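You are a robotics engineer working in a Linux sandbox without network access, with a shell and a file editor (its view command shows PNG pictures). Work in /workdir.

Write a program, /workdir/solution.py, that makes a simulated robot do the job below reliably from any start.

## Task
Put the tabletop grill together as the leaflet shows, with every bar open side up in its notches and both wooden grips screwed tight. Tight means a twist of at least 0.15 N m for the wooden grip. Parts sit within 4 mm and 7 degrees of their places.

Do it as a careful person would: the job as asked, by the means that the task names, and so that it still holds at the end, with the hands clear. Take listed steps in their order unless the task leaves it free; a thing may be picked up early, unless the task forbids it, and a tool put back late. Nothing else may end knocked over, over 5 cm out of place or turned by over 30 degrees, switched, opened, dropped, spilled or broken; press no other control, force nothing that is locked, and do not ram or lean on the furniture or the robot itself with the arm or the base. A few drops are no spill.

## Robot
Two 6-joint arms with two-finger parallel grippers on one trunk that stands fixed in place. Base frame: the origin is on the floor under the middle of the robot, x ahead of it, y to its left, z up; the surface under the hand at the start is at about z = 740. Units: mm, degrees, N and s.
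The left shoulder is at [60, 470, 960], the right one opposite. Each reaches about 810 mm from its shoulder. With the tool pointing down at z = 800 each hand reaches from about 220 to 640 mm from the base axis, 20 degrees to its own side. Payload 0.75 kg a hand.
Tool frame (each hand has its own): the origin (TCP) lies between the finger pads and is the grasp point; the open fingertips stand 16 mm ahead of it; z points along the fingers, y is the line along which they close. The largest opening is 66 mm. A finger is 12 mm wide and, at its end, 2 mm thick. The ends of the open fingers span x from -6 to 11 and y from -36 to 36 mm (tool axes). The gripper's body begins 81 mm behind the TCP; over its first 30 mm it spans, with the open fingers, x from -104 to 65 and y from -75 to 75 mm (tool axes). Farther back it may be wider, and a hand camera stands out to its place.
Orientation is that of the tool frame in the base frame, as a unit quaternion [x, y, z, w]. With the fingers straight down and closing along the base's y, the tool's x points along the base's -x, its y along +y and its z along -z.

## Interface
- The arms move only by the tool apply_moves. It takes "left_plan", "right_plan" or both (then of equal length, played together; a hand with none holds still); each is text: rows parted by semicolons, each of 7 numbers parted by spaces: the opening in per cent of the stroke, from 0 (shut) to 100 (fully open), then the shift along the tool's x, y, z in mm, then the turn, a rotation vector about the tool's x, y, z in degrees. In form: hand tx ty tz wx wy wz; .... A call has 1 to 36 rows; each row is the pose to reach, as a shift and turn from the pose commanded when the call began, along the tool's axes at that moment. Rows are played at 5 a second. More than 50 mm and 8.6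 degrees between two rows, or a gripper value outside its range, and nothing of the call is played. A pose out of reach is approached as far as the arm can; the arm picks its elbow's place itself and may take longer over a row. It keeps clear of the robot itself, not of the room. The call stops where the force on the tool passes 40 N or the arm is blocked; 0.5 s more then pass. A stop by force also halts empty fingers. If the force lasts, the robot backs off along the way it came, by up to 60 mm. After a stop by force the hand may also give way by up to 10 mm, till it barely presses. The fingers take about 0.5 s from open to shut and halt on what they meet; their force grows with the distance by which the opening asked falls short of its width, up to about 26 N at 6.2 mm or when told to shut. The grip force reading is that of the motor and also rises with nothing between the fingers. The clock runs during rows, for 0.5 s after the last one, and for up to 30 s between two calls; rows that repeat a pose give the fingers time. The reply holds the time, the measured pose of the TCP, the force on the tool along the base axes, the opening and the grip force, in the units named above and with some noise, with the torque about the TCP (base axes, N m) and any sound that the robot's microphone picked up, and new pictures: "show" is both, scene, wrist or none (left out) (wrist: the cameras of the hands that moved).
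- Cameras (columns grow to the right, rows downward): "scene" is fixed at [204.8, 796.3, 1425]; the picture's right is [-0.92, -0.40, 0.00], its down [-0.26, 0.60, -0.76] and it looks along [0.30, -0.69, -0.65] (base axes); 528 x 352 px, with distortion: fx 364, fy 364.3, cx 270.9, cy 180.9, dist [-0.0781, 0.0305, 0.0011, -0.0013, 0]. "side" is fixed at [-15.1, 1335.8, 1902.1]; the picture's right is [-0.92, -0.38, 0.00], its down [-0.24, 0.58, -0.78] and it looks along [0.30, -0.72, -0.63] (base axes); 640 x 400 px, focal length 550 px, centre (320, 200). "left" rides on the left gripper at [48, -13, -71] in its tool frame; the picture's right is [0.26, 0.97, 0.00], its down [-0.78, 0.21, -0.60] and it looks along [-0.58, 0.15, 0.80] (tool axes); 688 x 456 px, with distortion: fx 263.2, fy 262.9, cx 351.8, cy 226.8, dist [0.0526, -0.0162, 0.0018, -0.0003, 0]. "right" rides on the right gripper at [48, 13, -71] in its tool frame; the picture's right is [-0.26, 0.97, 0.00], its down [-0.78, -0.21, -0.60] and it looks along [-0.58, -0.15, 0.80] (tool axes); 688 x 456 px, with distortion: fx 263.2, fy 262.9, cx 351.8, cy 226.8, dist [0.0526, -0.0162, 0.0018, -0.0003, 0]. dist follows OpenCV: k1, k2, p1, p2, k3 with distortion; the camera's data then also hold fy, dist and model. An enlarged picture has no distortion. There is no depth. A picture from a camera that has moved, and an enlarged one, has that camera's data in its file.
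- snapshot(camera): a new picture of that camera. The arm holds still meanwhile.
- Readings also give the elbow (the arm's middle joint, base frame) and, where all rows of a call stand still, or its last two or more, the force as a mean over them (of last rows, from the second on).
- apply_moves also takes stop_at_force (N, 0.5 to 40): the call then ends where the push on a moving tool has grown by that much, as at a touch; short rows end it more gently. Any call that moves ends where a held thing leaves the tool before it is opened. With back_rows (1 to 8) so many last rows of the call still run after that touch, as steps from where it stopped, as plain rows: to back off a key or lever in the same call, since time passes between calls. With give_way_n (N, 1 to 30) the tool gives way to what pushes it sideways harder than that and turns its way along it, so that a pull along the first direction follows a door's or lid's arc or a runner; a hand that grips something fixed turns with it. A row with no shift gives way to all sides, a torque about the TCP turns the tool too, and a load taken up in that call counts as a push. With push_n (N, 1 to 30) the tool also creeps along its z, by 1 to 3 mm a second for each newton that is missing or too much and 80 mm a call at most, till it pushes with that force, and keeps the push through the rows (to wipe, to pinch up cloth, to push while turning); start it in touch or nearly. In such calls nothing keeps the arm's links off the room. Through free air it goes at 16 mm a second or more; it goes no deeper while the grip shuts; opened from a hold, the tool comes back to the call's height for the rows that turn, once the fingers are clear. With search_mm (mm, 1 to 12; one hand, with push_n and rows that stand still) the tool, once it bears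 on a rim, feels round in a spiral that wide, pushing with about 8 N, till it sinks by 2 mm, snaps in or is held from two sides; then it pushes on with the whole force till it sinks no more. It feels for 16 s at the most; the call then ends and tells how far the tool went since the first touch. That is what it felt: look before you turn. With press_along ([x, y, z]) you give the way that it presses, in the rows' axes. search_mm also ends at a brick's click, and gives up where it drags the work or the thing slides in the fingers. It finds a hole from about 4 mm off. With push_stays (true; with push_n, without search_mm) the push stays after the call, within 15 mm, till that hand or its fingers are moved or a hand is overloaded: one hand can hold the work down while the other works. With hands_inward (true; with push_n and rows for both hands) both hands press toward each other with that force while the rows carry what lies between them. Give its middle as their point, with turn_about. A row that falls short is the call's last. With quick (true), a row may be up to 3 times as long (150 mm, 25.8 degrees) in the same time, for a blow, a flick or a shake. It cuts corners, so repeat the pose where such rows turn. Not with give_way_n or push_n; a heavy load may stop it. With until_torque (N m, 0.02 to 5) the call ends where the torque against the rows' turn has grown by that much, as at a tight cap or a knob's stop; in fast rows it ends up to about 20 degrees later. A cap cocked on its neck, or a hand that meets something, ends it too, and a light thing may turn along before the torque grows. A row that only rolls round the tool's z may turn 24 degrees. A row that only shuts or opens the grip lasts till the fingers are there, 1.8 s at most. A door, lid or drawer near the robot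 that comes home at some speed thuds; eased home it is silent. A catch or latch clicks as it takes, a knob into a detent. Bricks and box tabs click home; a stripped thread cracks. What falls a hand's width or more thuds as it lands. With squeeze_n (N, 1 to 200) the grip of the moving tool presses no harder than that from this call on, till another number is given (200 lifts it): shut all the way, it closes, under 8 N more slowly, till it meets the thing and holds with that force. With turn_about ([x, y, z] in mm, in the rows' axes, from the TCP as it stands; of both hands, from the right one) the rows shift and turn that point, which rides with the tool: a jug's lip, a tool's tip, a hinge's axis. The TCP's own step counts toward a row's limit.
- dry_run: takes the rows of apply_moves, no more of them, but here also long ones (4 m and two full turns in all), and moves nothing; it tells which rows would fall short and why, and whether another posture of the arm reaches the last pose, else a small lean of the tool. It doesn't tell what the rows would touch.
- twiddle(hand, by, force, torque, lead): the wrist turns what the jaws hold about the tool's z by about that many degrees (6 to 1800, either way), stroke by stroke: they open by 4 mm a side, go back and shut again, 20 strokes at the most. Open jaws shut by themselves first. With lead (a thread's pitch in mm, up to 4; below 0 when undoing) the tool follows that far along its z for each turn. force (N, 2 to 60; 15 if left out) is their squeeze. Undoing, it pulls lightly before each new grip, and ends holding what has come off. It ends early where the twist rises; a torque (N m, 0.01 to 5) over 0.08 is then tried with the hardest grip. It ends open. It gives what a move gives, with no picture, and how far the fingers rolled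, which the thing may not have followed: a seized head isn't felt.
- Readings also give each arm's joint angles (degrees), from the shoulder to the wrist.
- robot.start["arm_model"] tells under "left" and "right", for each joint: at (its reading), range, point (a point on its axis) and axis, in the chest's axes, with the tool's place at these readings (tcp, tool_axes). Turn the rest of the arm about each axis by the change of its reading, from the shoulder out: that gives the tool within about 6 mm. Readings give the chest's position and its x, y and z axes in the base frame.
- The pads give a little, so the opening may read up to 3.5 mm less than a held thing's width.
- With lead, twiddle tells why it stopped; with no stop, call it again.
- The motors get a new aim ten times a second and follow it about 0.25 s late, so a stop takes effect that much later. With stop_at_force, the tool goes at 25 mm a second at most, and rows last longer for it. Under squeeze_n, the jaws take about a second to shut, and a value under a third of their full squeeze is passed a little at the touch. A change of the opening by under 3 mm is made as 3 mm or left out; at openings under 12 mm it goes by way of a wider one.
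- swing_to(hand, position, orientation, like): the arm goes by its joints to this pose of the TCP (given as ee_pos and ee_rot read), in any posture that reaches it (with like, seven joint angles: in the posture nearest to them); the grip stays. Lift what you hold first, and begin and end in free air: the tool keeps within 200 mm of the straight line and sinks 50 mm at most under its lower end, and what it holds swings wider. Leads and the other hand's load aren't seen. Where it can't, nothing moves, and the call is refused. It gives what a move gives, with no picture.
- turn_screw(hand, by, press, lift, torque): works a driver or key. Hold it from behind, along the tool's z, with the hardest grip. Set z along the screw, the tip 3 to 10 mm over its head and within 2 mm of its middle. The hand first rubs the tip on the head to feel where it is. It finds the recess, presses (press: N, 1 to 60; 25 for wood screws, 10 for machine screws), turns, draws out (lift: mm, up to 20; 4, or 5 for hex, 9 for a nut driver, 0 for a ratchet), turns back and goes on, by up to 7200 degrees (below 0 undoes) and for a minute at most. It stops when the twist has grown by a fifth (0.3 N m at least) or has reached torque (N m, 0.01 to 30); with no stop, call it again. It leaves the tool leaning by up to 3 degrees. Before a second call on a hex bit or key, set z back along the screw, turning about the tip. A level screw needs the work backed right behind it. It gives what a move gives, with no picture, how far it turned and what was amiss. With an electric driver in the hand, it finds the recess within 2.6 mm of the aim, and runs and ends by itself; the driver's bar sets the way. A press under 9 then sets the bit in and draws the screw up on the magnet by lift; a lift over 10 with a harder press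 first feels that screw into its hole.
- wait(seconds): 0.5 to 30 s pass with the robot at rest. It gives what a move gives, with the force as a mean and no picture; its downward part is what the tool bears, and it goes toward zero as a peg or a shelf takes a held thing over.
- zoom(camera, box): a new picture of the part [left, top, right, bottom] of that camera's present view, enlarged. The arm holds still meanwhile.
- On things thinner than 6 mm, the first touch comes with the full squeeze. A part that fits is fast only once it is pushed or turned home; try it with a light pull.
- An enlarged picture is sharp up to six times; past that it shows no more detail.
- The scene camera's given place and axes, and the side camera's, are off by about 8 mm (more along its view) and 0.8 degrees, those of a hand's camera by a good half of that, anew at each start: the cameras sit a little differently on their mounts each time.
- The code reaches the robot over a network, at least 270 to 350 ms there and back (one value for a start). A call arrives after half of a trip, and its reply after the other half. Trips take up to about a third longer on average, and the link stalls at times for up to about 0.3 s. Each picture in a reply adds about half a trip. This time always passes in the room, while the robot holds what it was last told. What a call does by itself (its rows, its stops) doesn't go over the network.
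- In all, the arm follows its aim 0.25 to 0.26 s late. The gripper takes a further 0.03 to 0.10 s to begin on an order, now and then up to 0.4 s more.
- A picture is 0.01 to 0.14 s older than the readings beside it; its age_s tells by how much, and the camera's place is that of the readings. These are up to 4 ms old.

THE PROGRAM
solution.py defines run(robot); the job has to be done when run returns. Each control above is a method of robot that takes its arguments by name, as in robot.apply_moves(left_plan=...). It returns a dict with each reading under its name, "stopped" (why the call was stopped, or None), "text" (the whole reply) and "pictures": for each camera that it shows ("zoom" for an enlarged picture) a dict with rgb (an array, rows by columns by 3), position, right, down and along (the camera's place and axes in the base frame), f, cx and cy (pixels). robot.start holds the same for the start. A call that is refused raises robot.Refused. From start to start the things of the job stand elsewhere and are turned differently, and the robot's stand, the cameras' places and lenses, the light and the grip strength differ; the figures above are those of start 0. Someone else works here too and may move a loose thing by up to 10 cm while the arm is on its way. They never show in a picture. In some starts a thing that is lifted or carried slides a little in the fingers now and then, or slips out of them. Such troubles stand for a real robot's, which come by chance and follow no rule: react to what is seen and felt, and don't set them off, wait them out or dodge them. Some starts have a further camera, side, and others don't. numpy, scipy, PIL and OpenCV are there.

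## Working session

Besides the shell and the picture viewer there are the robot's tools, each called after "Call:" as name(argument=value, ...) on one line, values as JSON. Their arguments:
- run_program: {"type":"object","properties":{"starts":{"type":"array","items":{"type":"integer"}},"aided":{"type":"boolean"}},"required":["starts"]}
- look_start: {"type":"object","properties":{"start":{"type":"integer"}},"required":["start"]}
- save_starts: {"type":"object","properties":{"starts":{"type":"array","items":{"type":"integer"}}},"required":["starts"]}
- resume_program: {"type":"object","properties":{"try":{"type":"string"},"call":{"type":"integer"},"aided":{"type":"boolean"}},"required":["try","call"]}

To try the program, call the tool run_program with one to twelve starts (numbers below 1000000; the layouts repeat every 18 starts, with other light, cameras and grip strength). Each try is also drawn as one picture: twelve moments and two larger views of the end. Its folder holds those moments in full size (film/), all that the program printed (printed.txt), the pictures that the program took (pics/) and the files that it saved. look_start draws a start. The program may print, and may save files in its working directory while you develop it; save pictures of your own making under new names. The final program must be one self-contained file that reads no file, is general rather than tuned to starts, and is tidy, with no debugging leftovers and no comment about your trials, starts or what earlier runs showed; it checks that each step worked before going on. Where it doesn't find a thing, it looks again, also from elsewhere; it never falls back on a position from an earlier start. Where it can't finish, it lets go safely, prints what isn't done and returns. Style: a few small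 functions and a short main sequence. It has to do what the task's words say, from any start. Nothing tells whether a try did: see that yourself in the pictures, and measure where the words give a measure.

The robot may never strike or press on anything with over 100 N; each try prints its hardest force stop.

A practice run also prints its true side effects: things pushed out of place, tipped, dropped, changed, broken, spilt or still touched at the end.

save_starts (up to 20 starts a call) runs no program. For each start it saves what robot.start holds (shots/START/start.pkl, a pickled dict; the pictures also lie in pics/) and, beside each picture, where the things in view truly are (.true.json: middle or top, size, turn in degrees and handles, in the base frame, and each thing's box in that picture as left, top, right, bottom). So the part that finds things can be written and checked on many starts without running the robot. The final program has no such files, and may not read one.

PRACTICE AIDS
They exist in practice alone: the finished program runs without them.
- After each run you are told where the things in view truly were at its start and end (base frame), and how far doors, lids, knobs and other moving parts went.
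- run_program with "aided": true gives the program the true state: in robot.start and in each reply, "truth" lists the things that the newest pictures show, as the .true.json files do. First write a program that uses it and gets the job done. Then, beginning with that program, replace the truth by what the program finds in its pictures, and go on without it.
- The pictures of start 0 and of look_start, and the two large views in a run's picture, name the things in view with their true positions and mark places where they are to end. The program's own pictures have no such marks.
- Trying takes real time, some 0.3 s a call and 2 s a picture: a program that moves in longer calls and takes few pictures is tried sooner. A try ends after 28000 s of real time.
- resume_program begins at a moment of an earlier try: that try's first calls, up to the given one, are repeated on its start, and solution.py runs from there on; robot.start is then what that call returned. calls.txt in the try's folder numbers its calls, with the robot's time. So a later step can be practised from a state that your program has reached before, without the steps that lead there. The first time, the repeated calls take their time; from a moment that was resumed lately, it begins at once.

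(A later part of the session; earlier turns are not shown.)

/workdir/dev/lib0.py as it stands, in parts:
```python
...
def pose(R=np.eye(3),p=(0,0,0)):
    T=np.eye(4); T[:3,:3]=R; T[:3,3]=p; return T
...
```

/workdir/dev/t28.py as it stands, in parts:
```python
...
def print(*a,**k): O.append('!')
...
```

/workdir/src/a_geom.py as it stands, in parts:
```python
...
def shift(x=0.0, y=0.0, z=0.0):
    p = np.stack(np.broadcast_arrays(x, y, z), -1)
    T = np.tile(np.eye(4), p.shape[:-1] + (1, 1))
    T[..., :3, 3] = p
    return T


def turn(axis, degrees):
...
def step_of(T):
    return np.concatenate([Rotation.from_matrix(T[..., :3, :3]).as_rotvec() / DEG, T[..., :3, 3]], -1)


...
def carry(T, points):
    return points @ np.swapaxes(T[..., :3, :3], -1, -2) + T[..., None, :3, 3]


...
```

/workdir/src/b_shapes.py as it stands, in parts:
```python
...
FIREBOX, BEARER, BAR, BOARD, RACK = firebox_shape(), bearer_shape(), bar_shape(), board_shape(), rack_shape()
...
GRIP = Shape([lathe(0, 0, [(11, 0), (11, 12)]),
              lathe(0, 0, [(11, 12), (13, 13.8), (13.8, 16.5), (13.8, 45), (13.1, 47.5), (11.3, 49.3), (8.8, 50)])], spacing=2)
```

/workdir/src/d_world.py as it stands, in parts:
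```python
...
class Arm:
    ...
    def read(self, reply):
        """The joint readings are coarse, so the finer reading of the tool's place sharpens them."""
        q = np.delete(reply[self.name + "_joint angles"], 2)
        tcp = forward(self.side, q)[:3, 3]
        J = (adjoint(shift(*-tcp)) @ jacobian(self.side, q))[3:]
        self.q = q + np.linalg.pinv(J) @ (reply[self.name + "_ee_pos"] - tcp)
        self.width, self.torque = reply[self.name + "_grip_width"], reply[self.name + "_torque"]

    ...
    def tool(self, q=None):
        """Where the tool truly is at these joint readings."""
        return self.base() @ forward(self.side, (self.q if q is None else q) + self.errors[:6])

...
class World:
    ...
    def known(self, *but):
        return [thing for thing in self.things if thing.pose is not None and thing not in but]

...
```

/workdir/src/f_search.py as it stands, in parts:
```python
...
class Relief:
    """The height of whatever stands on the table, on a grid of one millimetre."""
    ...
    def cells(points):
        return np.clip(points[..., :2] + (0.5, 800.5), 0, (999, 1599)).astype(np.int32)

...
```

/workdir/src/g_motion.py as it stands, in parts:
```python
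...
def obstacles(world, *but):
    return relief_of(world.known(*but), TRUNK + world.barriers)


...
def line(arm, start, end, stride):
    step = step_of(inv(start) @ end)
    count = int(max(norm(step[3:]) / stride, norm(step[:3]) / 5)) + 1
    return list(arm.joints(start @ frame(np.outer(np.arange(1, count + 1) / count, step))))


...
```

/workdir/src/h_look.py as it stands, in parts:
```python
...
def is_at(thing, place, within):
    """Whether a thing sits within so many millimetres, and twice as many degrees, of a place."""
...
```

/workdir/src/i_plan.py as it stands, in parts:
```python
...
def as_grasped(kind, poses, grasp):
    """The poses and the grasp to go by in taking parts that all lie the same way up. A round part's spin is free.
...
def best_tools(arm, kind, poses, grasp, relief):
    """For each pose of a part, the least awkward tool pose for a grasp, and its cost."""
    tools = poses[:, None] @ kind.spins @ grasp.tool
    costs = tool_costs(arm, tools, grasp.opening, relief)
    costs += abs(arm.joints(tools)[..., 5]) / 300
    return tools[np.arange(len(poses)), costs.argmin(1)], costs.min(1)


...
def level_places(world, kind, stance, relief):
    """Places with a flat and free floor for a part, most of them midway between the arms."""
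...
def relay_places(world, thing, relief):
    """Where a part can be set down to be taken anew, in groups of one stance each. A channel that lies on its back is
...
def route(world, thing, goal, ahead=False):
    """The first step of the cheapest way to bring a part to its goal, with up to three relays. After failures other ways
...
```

View /workdir/pics/m.png

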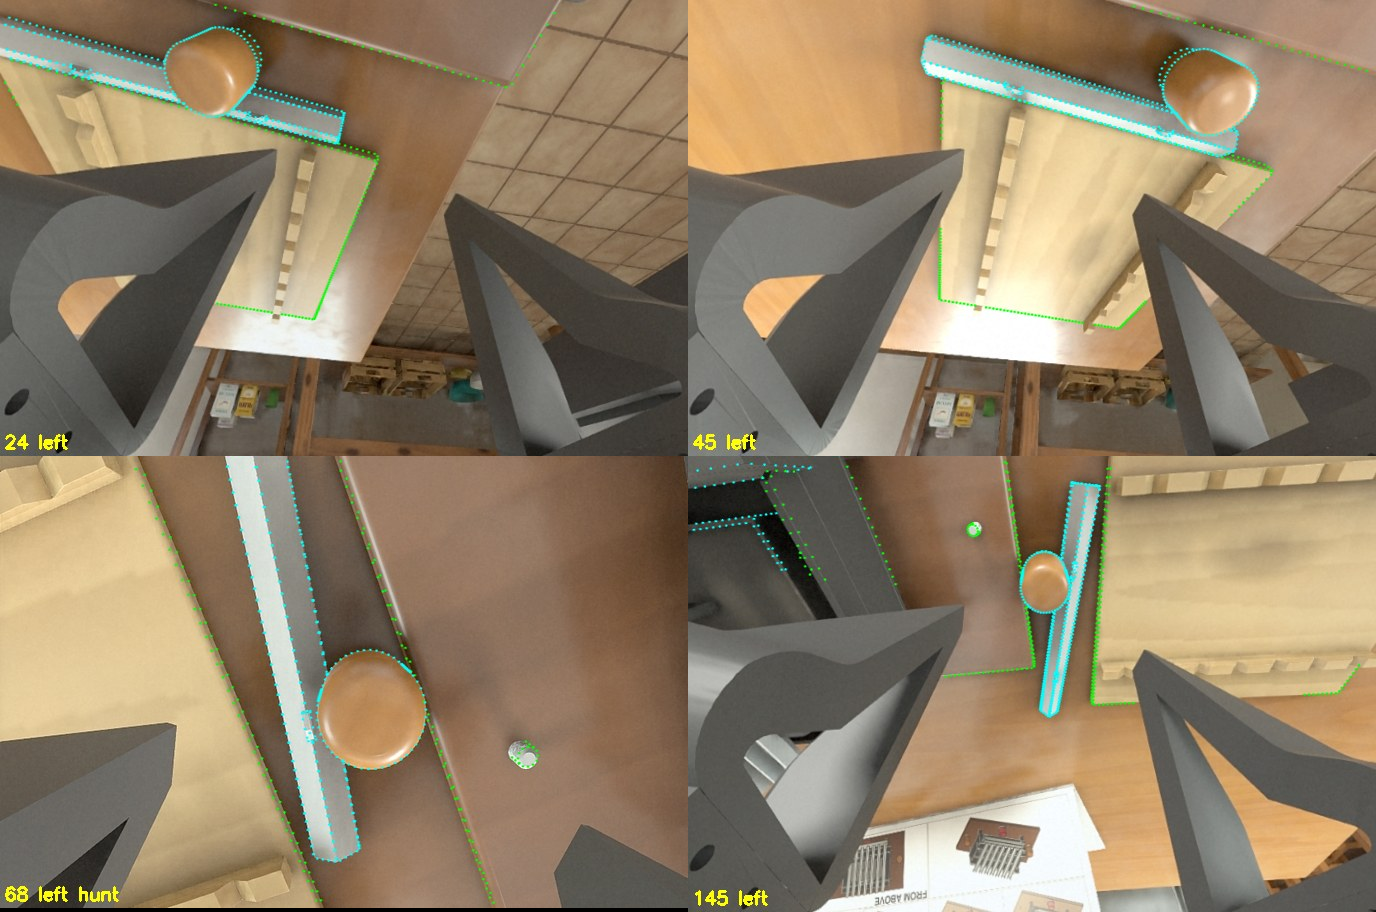

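```bash
cd /workdir; cat dev/t64.py; cat dev/common.py | head -60; sed -n 1,260p src/f_search.py
```

```text
exec(open('common.py').read()); load_src('abcdefghijkl'); exec(open('rp.py').read().split("    calls=")[0]+"    pass")
np.set_printoptions(precision=1,suppress=True)
src=open('resume.py').read(); start=pickle.load(open('/workdir/shots/3/start.pkl','rb'))
class R:
    def wait(s,**k): return start
    def snapshot(s,**k): return start
STATE={};LIMIT=[0]
exec(src.split("    for a in arms: swing")[0]+"    return w"); w=_run(R())
for a in w.arms: a.q=HOME.copy()
t=w.things[8]; t.pose=shift(515.3,299.3,749.8)@turn('z',174.8)@turn('x',180)@shift(*-BAR.middle)
for _ in range(3):
    t0=time.time(); arm,tool,push=plan_shove(w,t); print(arm.name,(tool@shift(4,0,16))[:3,3],tool[:3,2],push,time.time()-t0)
import pickle,glob,json,sys,time,os
def load_src(names): exec(compile(''.join(open(glob.glob(f'/workdir/src/{n}_*.py')[0]).read() for n in names),'src','exec'),globals())
def dsurvey(s):
    f=glob.glob(f'/workdir/runs/*_start{s}/survey.pkl')[0]; L=pickle.load(open(f,'rb'))
    for e in L: e[1]['rgb']=cv2.imdecode(e[1]['rgb'],1)
    return L
def truths(s):
    seen={}
    for f in glob.glob(f'/workdir/shots/{s%18}/pics/*.true.json'):
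        for t in json.load(open(f))['things']: seen[(t['name'],tuple(t['centre']))]=t
    return [seen[k] for k in sorted(seen)]
def campose(p):
    T=shift(*p['position']); T[:3,:3]=Rotation.from_matrix(np.column_stack([p['right'],p['down'],p['along']])).as_matrix(); return T
def overlay(pic,items,gain=1.5,text=''):
    im=np.ascontiguousarray((255*(pic.rgb/255.)**(1/gain)).astype(np.uint8))
    for k,(sh,M,scr) in enumerate(items):
        for u in pic.project(carry(M,sh.points[visible(pic,sh,M,scr)])): cv2.circle(im,tuple(np.round(u*16).astype(int)),12,[(0,255,0),(0,255,255),(255,0,255)][k%3],-1,cv2.LINE_AA,4)
    cv2.putText(im,text,(4,im.shape[0]-8),0,.6,(255,255,0),2)
    return im
def montage(ims,cols=2,sc=1,path='/workdir/pics/m.png'):
    ims=[cv2.resize(i,None,fx=sc,fy=sc,interpolation=cv2.INTER_AREA if sc<1 else cv2.INTER_CUBIC) for i in ims]
    H=max(i.shape[0] for i in ims);W=max(i.shape[1] for i in ims); m=np.zeros((H*((len(ims)+cols-1)//cols),W*cols,3),np.uint8)
    for k,i in enumerate(ims): m[k//cols*H:,k%cols*W:][:i.shape[0],:i.shape[1]]=i
    cv2.imwrite(path,m[...,::-1])
STARTS=[0,1,2,3,4,5,6,7,8,9,10,13,14,15,16,17]
os.system('rm -f /workdir/pics/m.png')
# ---------------------------------------------------------------- searching

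FAR = 650
SLACK, SEATED, ANYHOW = (0.1, 0.1, 0.1, 0.4, 0.4, 0.4), (1.5, 1.5, 1, 2, 2, 1), (6, 6, 4, 6, 6, 4)
LEVEL, FLAT = (0.02, 0.02, 2, 8, 8, 0.05), (0.7, 0.7, 4, 6, 6, 0.7)


class Relief:
    """The height of whatever stands on the table, on a grid of one millimetre."""

    def __init__(self, solids):
        self.maps = {0: np.full((1600, 1000), TABLE, np.float32)}
        for solid in sorted(solids, key=lambda solid: solid[:, 2].max()):
            cv2.fillConvexPoly(self.maps[0], cv2.convexHull(self.cells(solid)), solid[:, 2].max())

    @staticmethod
    def cells(points):
        return np.clip(points[..., :2] + (0.5, 800.5), 0, (999, 1599)).astype(np.int32)

    def room(self, points, margin=0):
        """How far each row of points could sink if all that stands there were wider by margin."""
        if margin not in self.maps:
            self.maps[margin] = cv2.dilate(self.maps[0], cv2.getStructuringElement(cv2.MORPH_ELLIPSE, (2 * margin + 1,) * 2))
        cells = self.cells(points)
        return (points[..., 2] - self.maps[margin][cells[..., 1], cells[..., 0]]).min(-1)


def relief_of(things, solids=()):
    return Relief([carry(thing.pose, s) for thing in things if not thing.holder for s in thing.shape.solids] + list(solids))


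def lowered(relief, shape, poses):
    """The poses at which a shape comes to rest when it is let down from the given ones."""
    return shift(z=-relief.room(carry(poses, shape.skin[::1 + len(shape.skin) // 60]))) @ poses


def settled(relief, shape, poses):
    """As lowered, but a long part also tips along its length until its middle lies lowest."""
    pitches = np.arange(-30, 31, 2) if shape.high[0] > 50 else np.zeros(1)
    points = carry(poses, shape.skin[::1 + len(shape.skin) // 200])
    pivots = shift(*carry(poses, shape.middle[None])[:, 0].T) @ turn("z", heading(poses))
    rooms, levers = relief.room(points[..., None, :]), carry(inv(pivots), points)[..., 0]
    sinks = np.array([(rooms - levers * np.tan(pitch * DEG)).min(1) - 0.02 * abs(pitch) for pitch in pitches])
    return shift(z=-sinks.max(0)) @ pivots @ turn("y", pitches[sinks.argmax(0)]) @ inv(pivots) @ poses


def settled_in_sight(relief, shape, poses, eye):
    """Resting poses whose middles stay about on the lines of sight to those of the given ones."""
    for _ in range(2):
        before, after = (carry(T, shape.middle[None])[:, 0] for T in (poses, settled(relief, shape, poses)))
        poses = shift(*((eye - before) * ((after - before) / (eye - before))[:, 2:]).T) @ poses
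    return settled(relief, shape, poses)


def edge_scores(picture, shape, poses, blur):
    """A rough match of many poses: it takes all edges that face the camera as seen."""
    some = slice(500 if shape.smooth.mean() > 0.5 else 200)
    ray = -(poses[:, None, :3, 3] @ poses[:, :3, :3]) - shape.points[some]
    a, b = (ray * shape.n1[some]).sum(2), (ray * shape.n2[some]).sum(2)
    facing = np.where(shape.smooth[some], a * b < 0, np.maximum(a, b) >= 0)
    points = carry(poses, shape.points[some])
    normals = picture.normals(points, shape.along[some] @ np.swapaxes(poses[:, :3, :3], 1, 2))
    return picture.rate(picture.project(points), normals * facing[..., None], blur) / (facing.mean(1) + 1e-3)


def edges_of(world, view, thing, *but):
    """The points and directions of a thing's edges that a view should show, in the camera's axes."""
    pose = world.relative(view, thing)[0]
    shown = visible(view.picture, thing.shape, pose, world.screens(view, thing, *but))
    return carry(pose, thing.shape.points[shown]), thing.shape.along[shown] @ pose[:3, :3].T


def unexplained(world, view, *but):
    """The view's picture without the edges of the things that are known."""
    edges = [edges_of(world, view, thing, *but) for thing in world.known(*but)]
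    points = [np.zeros((0, 3))] + [points + step * along for points, along in edges for step in (-1.5, 0, 1.5)]
    return view.picture.without(view.picture.project(np.concatenate(points)))


def borrows(world, thing, views):
    """Whether most of the edges that speak for a thing belong to other things."""
    rates = np.zeros(2)
    for view in views:
        points, along = edges_of(world, view, thing)
        for k, picture in enumerate((view.picture, unexplained(world, view, thing)) if len(points) else ()):
            rates[k] += picture.rate(picture.project(points)[None], picture.normals(points, along)[None], 1)[0]
    return rates[1] < 0.45 * rates[0]


def contrast(picture, kind, poses):
    """How much the colour inside a thing at each pose suits it, and that round it does not."""
    middle, half = kind.core.mean(0), np.ptp(kind.core, axis=0) / 2 + 12 + kind.shape.radius / 6
    rim = middle + half * np.delete(block((-1, 0, 1), (-1, 0, 1), [0]), 4, 0)
    return picture.tint(carry(poses, kind.core), kind.tint) - 0.5 * picture.tint(carry(poses, rim), kind.tint)


def starting_poses(world, view, kind, relief, area):
    """Resting poses within an area (x, y, radius) at which the picture has the colour of a kind of thing."""
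    picture, back, middle, radius = view.picture, inv(camera_of(view)), kind.core.mean(0), kind.shape.radius
    x, y = grid(*(c + np.arange(-area[2], area[2], 3 + radius / 40) for c in area[:2]))
    spots = np.column_stack([x, y, middle[2] - relief.room(np.column_stack([x, y, 0 * x])[:, None])])[(x > 185) & (x < 850)]
    probes = [[0, 0, 0]] if radius < 150 else circle(0, 0, 0, 20, 6)
    spots = spots[picture.tint(carry(back, spots[:, None] + probes), kind.tint) > (0.05 if radius < 150 else -0.3)]
    spots = spots[unhidden(picture, carry(back, spots), world.screens(view))]
    if kind.grasps:
        spots = spots[(spots[:, 0] > world.table[:, 0].min() - 10) & (Relief(world.barriers).room(spots[:, None]) > 0)]
    yaws = np.arange(0, 360, max(3.6, 400 / radius))
    turns = np.concatenate([turn("z", yaws[yaws < 360 / (len(kind.spins) if stance[2, 2] > 0.9 else 1)]) @ stance
                            for stance in kind.stances]) @ shift(*-middle)
    poses = [turns[:0]]
    for level in (spots[:, 2] < TABLE + middle[2] + 20, spots[:, 2] >= TABLE + middle[2] + 20):
        if level.any():
            tints = np.array([contrast(picture, kind, back @ shift(*spots[level].T) @ T) for T in turns])
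            j, i = np.unravel_index(np.argsort(-(tints + 0.2 * RANDOM.random(tints.shape)).ravel())[:3000], tints.shape)
            poses.append(shift(*spots[level][i].T) @ turns[j])
    return np.concatenate(poses)


def guesses(world, view, kind, area):
    """A few unlike resting poses that suit the picture's colours and unexplained edges best."""
    picture, back, shape = unexplained(world, view), inv(camera_of(view)), kind.shape
    relief = relief_of(world.known() if kind.grasps else [])
    poses, found = starting_poses(world, view, kind, relief, area), []
    scale = picture.focal[0] / norm(carry(back, np.array([[*area[:2], TABLE]])))
    for size in (3, 2, 1, 1) if len(poses) else ():
        poses = np.concatenate([settled_in_sight(relief, shape, some, inv(back)[:3, 3]) for some in batches(poses)])
        scores = np.concatenate([edge_scores(picture, shape, some, np.ceil(size * scale * 2.5) / 2) for some in batches(back @ poses)])
        found = distinct(poses, scores * (1 + picture.tint(carry(back @ poses, kind.core), kind.tint)), shape, 8 * size, 12 / size)
        pivots = np.repeat([pose @ shift(*shape.middle) for _, pose in found], 60, 0)
        steps = RANDOM.normal(size=(4, len(pivots))) * size * (np.arange(len(pivots)) % 60 > 0)
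        places = shift(*pivots[:, :3, 3].T)
        poses = shift(*steps[:2] * 0.7) @ places @ turn("z", steps[2] * 50 / shape.radius) @ inv(places) @ pivots
        poses = poses @ shift(steps[3] * shape.high[0] / 25) @ shift(*-shape.middle)
    return found[:3]


def distinct(poses, scores, shape, count, apart):
    """The best poses with their scores, leaving out those close to a better one."""
    ends = carry(poses, np.array([shape.middle, shape.high]))
    scores, found = scores.copy(), []
    while len(found) < count and scores.max() > -9:
        best = scores.argmax()
        found.append((scores[best], poses[best]))
        scores[norm(ends - ends[best], axis=2).max(1) < apart] = -9
    return found


def shows_much(world, view, thing):
    pose = world.relative(view, thing)[0]
    return norm(pose[:3, 3]) < FAR and len(edges_of(world, view, thing)[0]) > 0.35 * len(thing.shape.seen_from(inv(pose)[:3, 3]))


def confirm(world, thing, pose, spread, views, needed):
    """Places a thing and refines its pose in the views; returns the evidence for it, if so many of them bear it out.
    Close views count most. A pose that is unusual, or in the air, counts less."""
    world.put(thing, pose, spread)
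    marks, kind = [], thing.kind
    for view in views:
        fit = shows_much(world, view, thing) and world.fit(view, thing, SLACK)
        if fit:
            tint = view.picture.tint(carry(fit.pose, kind.core)[None], kind.tint)[0]
            marks.append((fit.count, fit.quality, tint, view.picture.focal[0] / norm(fit.pose[:3, 3])))
            if fit.quality > 0.8 * kind.least:
                world.learn(view, thing, fit)
    count, quality, tint, scale = np.reshape(marks, (-1, 4)).T
    if (quality > kind.least).sum() < needed or tint.mean() < 0 or count @ (quality - kind.least) < 0 or overlaps(world, thing):
        return 0
    evidence = (count * scale / scale.mean()) @ (quality - 0.8 * kind.least)
    if not kind.grasps or spread is SEATED:
        return evidence
    floats = relief_of(world.known(thing)).room(carry(thing.pose, thing.shape.skin), 2) > 3
    return 0 if borrows(world, thing, views) else evidence * 0.9 ** sum([spread is ANYHOW, pose[2, 2] < 0.8, floats, floats])


def overlaps(world, thing):
    """Whether a thing would take the room of another of its own sort, part or board."""
    points = carry(thing.pose, thing.shape.skin[::10])
    for other in world.known(thing):
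        own = carry(inv(other.where()), points)
        if bool(other.kind.grasps) == bool(thing.kind.grasps) and ((own > other.shape.low) & (own < other.shape.high)).all(1).mean() > 0.15:
            return True
    return False


def hunt(world, thing, trials, views, needed=1, least=0):
    """Settles on the best of the trials, each a pose, its spread and the view to begin with. True if one suits."""
    thing.pose = None
    before = world.save()
    best = (least, before)
    for pose, spread, first in trials:
        evidence = confirm(world, thing, pose, spread, [first] + [view for view in views if view is not first], needed)
        if evidence > best[0]:
            best = (evidence, world.save())
        world.restore(before)
    world.restore(best[1])
    return thing.pose is not None


def lies_flat(relief, shape, poses):
    """Whether all that is under a shape is level with its underside."""
    points = carry(poses, shape.skin[::1 + len(shape.skin) // 60])
    points[..., 2] = points[..., 2].min(-1, keepdims=True)
    return abs(relief.room(points[..., None, :])).max(-1) < 1.5


def leeway(relief, kind, pose):
    """How far the true pose may be from a guess at which a thing rests."""
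    return LEVEL if not kind.grasps else FLAT if lies_flat(relief, kind.shape, pose) else ANYHOW


def trials_in(world, views, kind, area):
    relief = relief_of(world.known())
    found = [(score, pose, view) for view in views for score, pose in guesses(world, view, kind, area)]
    found.sort(key=lambda guess: -guess[0])
    return [(pose, leeway(relief, kind, pose), view) for score, pose, view in found
            if score > (0.6 if kind.grasps else 0.35) * found[0][0]]


def leaning(world, views, kind, area):
    """Trials for a long part, which may lean on anything: lines in space along which all views show unexplained edges,
    refined by a random search."""
    if len(views) < 2 or not kind.grasps or kind.shape.high[0] < 86:
        return []
    shape, relief, count = kind.shape, obstacles(world), 600 * area[2] + 30000
    eyes = [(unexplained(world, view), inv(camera_of(view))) for view in views]
    scales = [picture.focal[0] / norm(carry(back, np.array([[*area[:2], TABLE + 50]]))) for picture, back in eyes]
    x, y = (RANDOM.uniform(c - area[2], c + area[2], count) for c in area[:2])
    poses = shift(x, y, TABLE + RANDOM.uniform(2, 125, count)) @ turn("z", RANDOM.uniform(0, 180, count))
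    poses = poses @ turn("y", RANDOM.normal(0, 9, count))
    axis = carry(poses, block(np.linspace(-0.95, 0.95, 12) * shape.high[0], [0], [0]))
    rests = (x > world.table[:, 0].min() + 10) & (relief.room(axis) > 0) & (relief.room(axis, 10) < 20)
    poses, scores = poses[rests], 1
    for (picture, back), scale in zip(eyes, scales):
        points = carry(back, axis[rests])
        normals = picture.normals(points, (back @ poses)[:, None, :3, 0])
        scores = scores * (0.02 + picture.rate(picture.project(points), normals, np.ceil(6 * scale)).clip(0))
    found = distinct(poses, scores, shape, 100, 35)
    for size in (3, 2.5, 2, 1.6, 1.3, 1, 0.8, 0.6):
        poses = np.repeat([pose for _, pose in found], 3000 // len(found), 0)
        poses = poses @ frame(RANDOM.normal(size=(len(poses), 6)) * size * (3 * size ** 2 + 3, 1.2, 1.2, 8, 1.6, 1.6))
        rates = [edge_scores(picture, shape, back @ poses @ shift(*-shape.middle), np.ceil(size * scale * 2.5) / 2)
                 for (picture, back), scale in zip(eyes, scales)]
        found = distinct(poses, np.prod(np.clip(rates, 0.02, 1), 0), shape, 5 * size ** 2 + 8, 40)
    return [(pose @ shift(*-shape.middle), ANYHOW, views[-1]) for _, pose in found]


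def observe(world, view, things=None):
    """Refines the known things that a view shows, and returns those that it bears out."""
    matched = []
    for thing in things or world.known():
        fit = norm(world.relative(view, thing)[0][:3, 3]) < FAR and world.fit(view, thing, SLACK)
        if fit and fit.count > 25 and fit.quality > thing.kind.least:
            world.learn(view, thing, fit, (2, 2, 2, 3, 3, 2) if thing.kind.grasps else (0, 0, 1, 3, 3, 0))
            matched.append(thing)
            thing.misses = 0
        elif fit and fit.count > 60 and shows_much(world, view, thing):
            thing.misses += 1
    return matched
```

```bash
cd /workdir/dev; cat > t65.py <<'E'
exec(open('t64.py').read().split("t=w.things[8]")[0])
t=w.things[8]; t.pose=shift(525.2,281.3,750.2)@turn('z',-15.5)@turn('x',177.4)@shift(*-BAR.middle)
g=w.things[15]; print(g.pose[:3,3]); g.pose=shift(483.7,273.3,769)@shift(*-GRIP.middle)
relief=obstacles(w,t)
for arm in w.arms:
  for k,gr in enumerate(t.kind.grasps):
    c=best_tools(arm,t.kind,*as_grasped(t.kind,t.pose[None],gr),relief)[1][0]
    if c<np.inf: print(arm.name,k,c,step_of(turn('y',180)@gr.tool@shift(4,0,16)))
gs=relay_places(w,t,relief); print([len(x) for x in gs])
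for grp in gs:
    print(grp[0][2,:3], [(arm.name,sum((best_tools(arm,t.kind,grp,gr,relief)[1]<np.inf).any() for gr in t.kind.grasps)) for arm in w.arms])
goal=[s for s in w.box.pose@t.kind.seats if not any(o.kind is t.kind and is_at(o,s,3) for o in w.known())]
print(len(goal))
print([(arm.name,sum((best_tools(arm,t.kind,goal[0][None],gr,relief)[1]<np.inf).any() for gr in t.kind.grasps)) for arm in w.arms])
t0=time.time();print(route(w,t,goal[0]).cost,time.time()-t0)
E
python3 t65.py
```

```text
[485.2 279.8 743.1]
left 224 3.3732070918008468 [179.6  -0.  -12.6 -15.    0.  -13.9]
left 225 28.375794605240188 [180.   -0.    0.  -15.    0.  -14.5]
[8, 48, 48]
[0. 0. 1.] [('left', np.int64(121)), ('right', np.int64(0))]
[0.  0.9 0.5] [('left', np.int64(44)), ('right', np.int64(44))]
[ 0.   0.8 -0.6] [('left', np.int64(36)), ('right', np.int64(54))]
1
[('left', np.int64(121)), ('right', np.int64(0))]
inf 5.693652153015137
```

```bash
cd /workdir/dev; cat >> t65.py <<'E'
grp=gs[2]; arm=w.arms[0]
for k,gr in enumerate(t.kind.grasps):
    if gr.tool[2,2]>0.5:
        c=best_tools(arm,t.kind,grp,gr,relief)[1]; print(k,step_of(turn('y',180)@gr.tool@shift(4,0,16)),(grp[0]@gr.tool)[2,2].round(3),(c<np.inf).sum(),c.min())
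grp=gs[2]
for arm in w.arms:
  for k,gr in enumerate(t.kind.grasps):
    c=best_tools(arm,t.kind,*as_grasped(t.kind,grp,gr),relief)[1]
    if (c<np.inf).any(): print('take',arm.name,k,step_of(turn('y',180)@gr.tool@shift(4,0,16)),(c<np.inf).sum(),c.min().round(1))
E
python3 t65.py | head -70; grep -n "def hand_points" -A22 ../src/*.py | cut -d: -f2- | cut -c1-170
```

```text
[485.2 279.8 743.1]
left 224 3.3732070918008468 [179.6  -0.  -12.6 -15.    0.  -13.9]
left 225 28.375794605240188 [180.   -0.    0.  -15.    0.  -14.5]
[8, 48, 48]
[0. 0. 1.] [('left', np.int64(121)), ('right', np.int64(0))]
[0.  0.9 0.5] [('left', np.int64(44)), ('right', np.int64(44))]
[ 0.   0.8 -0.6] [('left', np.int64(36)), ('right', np.int64(54))]
1
[('left', np.int64(121)), ('right', np.int64(0))]
inf 5.763542652130127
209 [169.1  -0.  -61.6  15.    0.  -11.6] -0.439 0 inf
210 [173.   -0.  -49.6  15.    0.  -12.2] -0.486 0 inf
211 [176.1  -0.  -37.4  15.    0.  -12.8] -0.524 0 inf
212 [178.2  -0.  -25.1  15.    0.  -13.4] -0.551 1 7.759503911288672
213 [179.6  -0.  -12.6  15.    0.  -13.9] -0.568 1 8.15909763666057
214 [180.   -0.    0.   15.    0.  -14.5] -0.574 0 inf
215 [179.6   0.   12.6  15.    0.  -13.9] -0.568 0 inf
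216 [178.2   0.   25.1  15.    0.  -13.4] -0.551 1 7.833326200534651
217 [176.1   0.   37.4  15.    0.  -12.8] -0.524 0 inf
218 [173.    0.   49.6  15.    0.  -12.2] -0.486 0 inf
219 [169.1   0.   61.6  15.    0.  -11.6] -0.439 0 inf
220 [169.1  -0.  -61.6 -15.    0.  -11.6] -0.439 0 inf
221 [173.   -0.  -49.6 -15.    0.  -12.2] -0.486 0 inf
222 [176.1  -0.  -37.4 -15.    0.  -12.8] -0.524 0 inf
223 [178.2  -0.  -25.1 -15.    0.  -13.4] -0.551 1 7.990955700976854
224 [179.6  -0.  -12.6 -15.    0.  -13.9] -0.568 1 8.548043183592661
225 [180.   -0.    0.  -15.    0.  -14.5] -0.574 0 inf
226 [179.6   0.   12.6 -15.    0.  -13.9] -0.568 1 8.00458222007937
227 [178.2   0.   25.1 -15.    0.  -13.4] -0.551 1 7.626660563760006
228 [176.1   0.   37.4 -15.    0.  -12.8] -0.524 0 inf
229 [173.    0.   49.6 -15.    0.  -12.2] -0.486 0 inf
230 [169.1   0.   61.6 -15.    0.  -11.6] -0.439 0 inf
take left 56 [  0.  -32.    0.   20.   -7.3 -11.8] 1 35.1
take left 57 [  0.  -24.    0.   20.   -7.3 -11.2] 1 9.9
take left 58 [  0.  -16.    0.   20.   -7.3 -10.6] 1 7.8
take left 59 [  0.   -8.    0.   20.   -7.3 -10.1] 1 7.6
take left 60 [ 0.  -0.   0.  20.  -7.3 -9.5] 1 7.4
take left 61 [  0.    8.    0.   20.   -7.3 -10.1] 1 7.3
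take left 62 [  0.   16.    0.   20.   -7.3 -10.6] 1 7.3
take left 63 [  0.   24.    0.   20.   -7.3 -11.2] 1 9.4
take left 64 [  0.   32.    0.   20.   -7.3 -11.8] 1 34.5
take left 67 [  0.  -32.    0.   20.    7.3 -11.8] 1 35.0
take left 68 [  0.  -24.    0.   20.    7.3 -11.2] 1 7.8
take left 69 [  0.  -16.    0.   20.    7.3 -10.6] 1 7.7
take left 70 [  0.   -8.    0.   20.    7.3 -10.1] 1 7.5
take left 71 [ 0.  -0.   0.  20.   7.3 -9.5] 1 7.4
take left 72 [  0.    8.    0.   20.    7.3 -10.1] 1 7.3
take left 73 [  0.   16.    0.   20.    7.3 -10.6] 1 7.3
take left 74 [  0.   24.    0.   20.    7.3 -11.2] 1 9.4
take left 75 [  0.   32.    0.   20.    7.3 -11.8] 1 34.6
take left 78 [  0.  -32.    0.    0.   -7.3 -11.8] 1 34.8
take left 79 [  0.  -24.    0.    0.   -7.3 -11.2] 1 9.6
take left 80 [  0.  -16.    0.    0.   -7.3 -10.6] 1 7.5
take left 81 [  0.   -8.    0.    0.   -7.3 -10.1] 1 7.4
take left 82 [ 0.  -0.   0.   0.  -7.3 -9.5] 1 7.4
take left 83 [  0.    8.    0.    0.   -7.3 -10.1] 1 7.4
take left 84 [  0.   16.    0.    0.   -7.3 -10.6] 1 7.4
take left 86 [  0.   32.    0.    0.   -7.3 -11.8] 1 34.7
take left 89 [  0.  -32.    0.    0.    7.3 -11.8] 1 34.7
take left 90 [  0.  -24.    0.    0.    7.3 -11.2] 1 9.6
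take left 91 [  0.  -16.    0.    0.    7.3 -10.6] 1 7.5
take left 92 [  0.   -8.    0.    0.    7.3 -10.1] 1 7.4
take left 93 [ 0.  -0.   0.   0.   7.3 -9.5] 1 7.4
take left 94 [  0.    8.    0.    0.    7.3 -10.1] 1 7.4
take left 95 [  0.   16.    0.    0.    7.3 -10.6] 1 7.5
take left 96 [  0.   24.    0.    0.    7.3 -11.2] 1 34.5
take left 97 [  0.   32.    0.    0.    7.3 -11.8] 1 34.7
take left 100 [  0.  -32.    0.  -20.   -7.3 -11.8] 1 34.6
take left 101 [  0.  -24.    0.  -20.   -7.3 -11.2] 1 9.4
take left 102 [  0.  -16.    0.  -20.   -7.3 -10.6] 1 7.4
15:def hand_points(width):
../src/g_motion.py-16-    solids = gripper_solids(width)
2], 4), skin(solids[2:], 14)])
../src/g_motion.py-18-
../src/g_motion.py-19-

../src/g_motion.py-21-    """Points on the hand and on what it holds, in the tool's axes."""

../src/g_motion.py-23-        return np.concatenate([hand_points(round(arm.width)), carry(arm.held.pose, arm.held.shape.skin)])
../src/g_motion.py-24-    return hand_points(round(max(arm.width, arm.opening)))
../src/g_motion.py-25-
../src/g_motion.py-26-

../src/g_motion.py-28-    return relief_of(world.known(*but), TRUNK + world.barriers)
../src/g_motion.py-29-
../src/g_motion.py-30-

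../src/g_motion.py-32-    """Spheres round the forearm, the hand and what it holds."""
../src/g_motion.py-33-    frames, own = links(arm.side, q), HAND_BALLS

../src/g_motion.py-35-        own = np.concatenate([own, np.insert(carry(arm.held.pose, arm.held.kind.core), 3, 25, 1)])
, :3, 3]
, :3])], -2), np.r_[[45] * 5, own[:, 3]]
```

```bash
cd /workdir/dev; cat > t65b.py <<'E'
exec(open('t65.py').read().split("relief=obstacles")[0]); relief=obstacles(w,t)
G=np.concatenate([level_places(w,t.kind,turn('x',125),relief) for _ in range(12)]); print(len(G))
arm=w.arms[0]; gr=t.kind.grasps[224]; empty=Relief([])
for up in (7,12,20):
  grp=shift(z=up)@G
  for arm in w.arms:
    c=best_tools(arm,t.kind,grp,gr,relief)[1]; c0=best_tools(arm,t.kind,grp,gr,empty)[1]
    tk=np.min([best_tools(arm,t.kind,*as_grasped(t.kind,grp,g),relief)[1] for g in t.kind.grasps[55:121:3]],0)
    print(up,arm.name,'put',(c<np.inf).sum(),(c<20).sum(),'put in empty room',(c0<np.inf).sum(),'take',(tk<np.inf).sum(),'both',((c<np.inf)&(tk<np.inf)).sum())
im=cv2.applyColorMap(np.clip((relief.maps[0]-740)*2.5,0,255).astype(np.uint8),cv2.COLORMAP_JET)
arm=w.arms[0];grp=shift(z=7)@G;c=best_tools(arm,t.kind,grp,gr,relief)[1]
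for p,cc in zip(G,c):
    a,b=Relief.cells(carry(p,np.array([[-88,0,0],[88,0,0.]]))); cv2.line(im,tuple(map(int,a)),tuple(map(int,b)),(255,255,255) if cc<np.inf else (0,0,0),1)
cv2.polylines(im,[cv2.convexHull(Relief.cells(w.table))],True,(0,255,0),2)
cv2.imwrite('../pics/m.png',im[200:1500,100:900][::-1].transpose(1,0,2)[::-1,:])
E
python3 t65b.py; sed -n 1,14p ../src/g_motion.py; grep -n "def table_top" -A24 ../src/h_look.py;  grep -n "def gripper_solids" -A14 ../src/*.py | cut -d- -f3-
```

```text
[485.2 279.8 743.1]
536
7 left put 1 1 put in empty room 33 take 9 both 1
7 right put 209 202 put in empty room 287 take 383 both 150
12 left put 3 2 put in empty room 34 take 9 both 1
12 right put 226 217 put in empty room 288 take 385 both 167
20 left put 5 5 put in empty room 35 take 9 both 3
20 right put 237 236 put in empty room 290 take 386 both 173
# ---------------------------------------------------------------- moving

HOME = np.array([10, -20, 100, 0, 90, 0.0])
HAND_BALLS = np.array([[0, 0, -200, 55], [0, 0, -145, 55], [0, 0, -95, 80], [-85, 0, -115, 42], [55, 0, -80, 38],
                       [0, 0, -45, 62], [0, 0, 0, 40]])
TRUNK = [block((0, 183), (-585, 585), (TABLE, 848))] + [lathe(*shoulder(side)[:2], [(radius, TABLE), (radius, top)])
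                                                        for side in (-1, 1) for radius, top in ((115, 920), (75, 1100))]


class Trouble(Exception):
    """A step that did not go as planned."""


@functools.lru_cache(None)
214:def table_top(world, views):
215-    """Points that are surely on the table: under the boards, and from there to its near edge, where that shows."""
216-    corners = np.concatenate([carry(board.pose, board.shape.corners)[:, :2] for board in world.known()])
217-    xs, scores = corners[:, 0].min() - np.arange(0, 160, 2), 0
218-    for view in views:
219-        picture, back = unexplained(world, view), inv(camera_of(view))
220-        points = carry(back, block(xs, np.arange(-550, 551, 10), [TABLE])).reshape(len(xs), -1, 3)
221-        normals = picture.normals(points, back[:3, 1]) * picture.shows(points)[..., None]
222-        scores = scores + picture.rate(picture.project(points), normals, 1.5)
223-    edge = xs[np.argmax(scores > max(0.25, 0.8 * scores.max()))]
224-    return np.concatenate([corners, np.column_stack([np.full(len(corners), edge), corners[:, 1]])])
225-
226-
227-def leaflet_room(box):
228-    """Steps that enclose the leaflet, which leans back behind the firebox."""
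229-    x, y = carry(box.pose, FIREBOX.corners)[:, 0].max() + 55, box.pose[1, 3]
230-    return [block((x + 30 * k, 999), (y - 250, y + 250), (TABLE, TABLE + 52 * (k + 1))) for k in range(5)]
231-
232-
../src/b_shapes.py:142:def gripper_solids(width):
    sections = [(16, -1, 9, 0, 2), (-36, -21, 19, 5, 25), (-50, -27, 32, 7, 30), (-81, -27, 24, 7, 30)]
    finger = np.concatenate([block((x0, x1), (width / 2 + y0, width / 2 + y1), [z]) for z, x0, x1, y0, y1 in sections])
    return mirrored([finger], 1) + [
        block((-27, 24), (-75, 75), (-111, -81)), block((-32, 32), (-35, 35), (-215, -111)),
        prism([(-104, -95), (-62, -113), (-72, -136), (-114, -118)], (-23, 23), 1),
        prism([(40, -76), (60, -62), (72, -80), (52, -94)], (-27, 27), 1)]


def finger_shape():
    """The clear edges of the open fingers, which show how the hand camera sits on its mount."""
    ends = [((7.3, 33.2, 15.8), (0.7, 33, 15.7)), ((-1.5, 33.2, 13.6), (-25.7, 40.1, -47.7)),
            ((1, 35.5, -4.7), (-15.8, 40.2, -50.1)), ((3, 35.7, -5.7), (9.1, 39.3, -39.1)),
            ((9.2, 35.6, 14.3), (17.2, 54.8, -28.4))]
    return Shape(gripper_solids(66)[3:4], mirrored([np.linspace(a, b, 2) for a, b in ends], 1), 1.5)
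```

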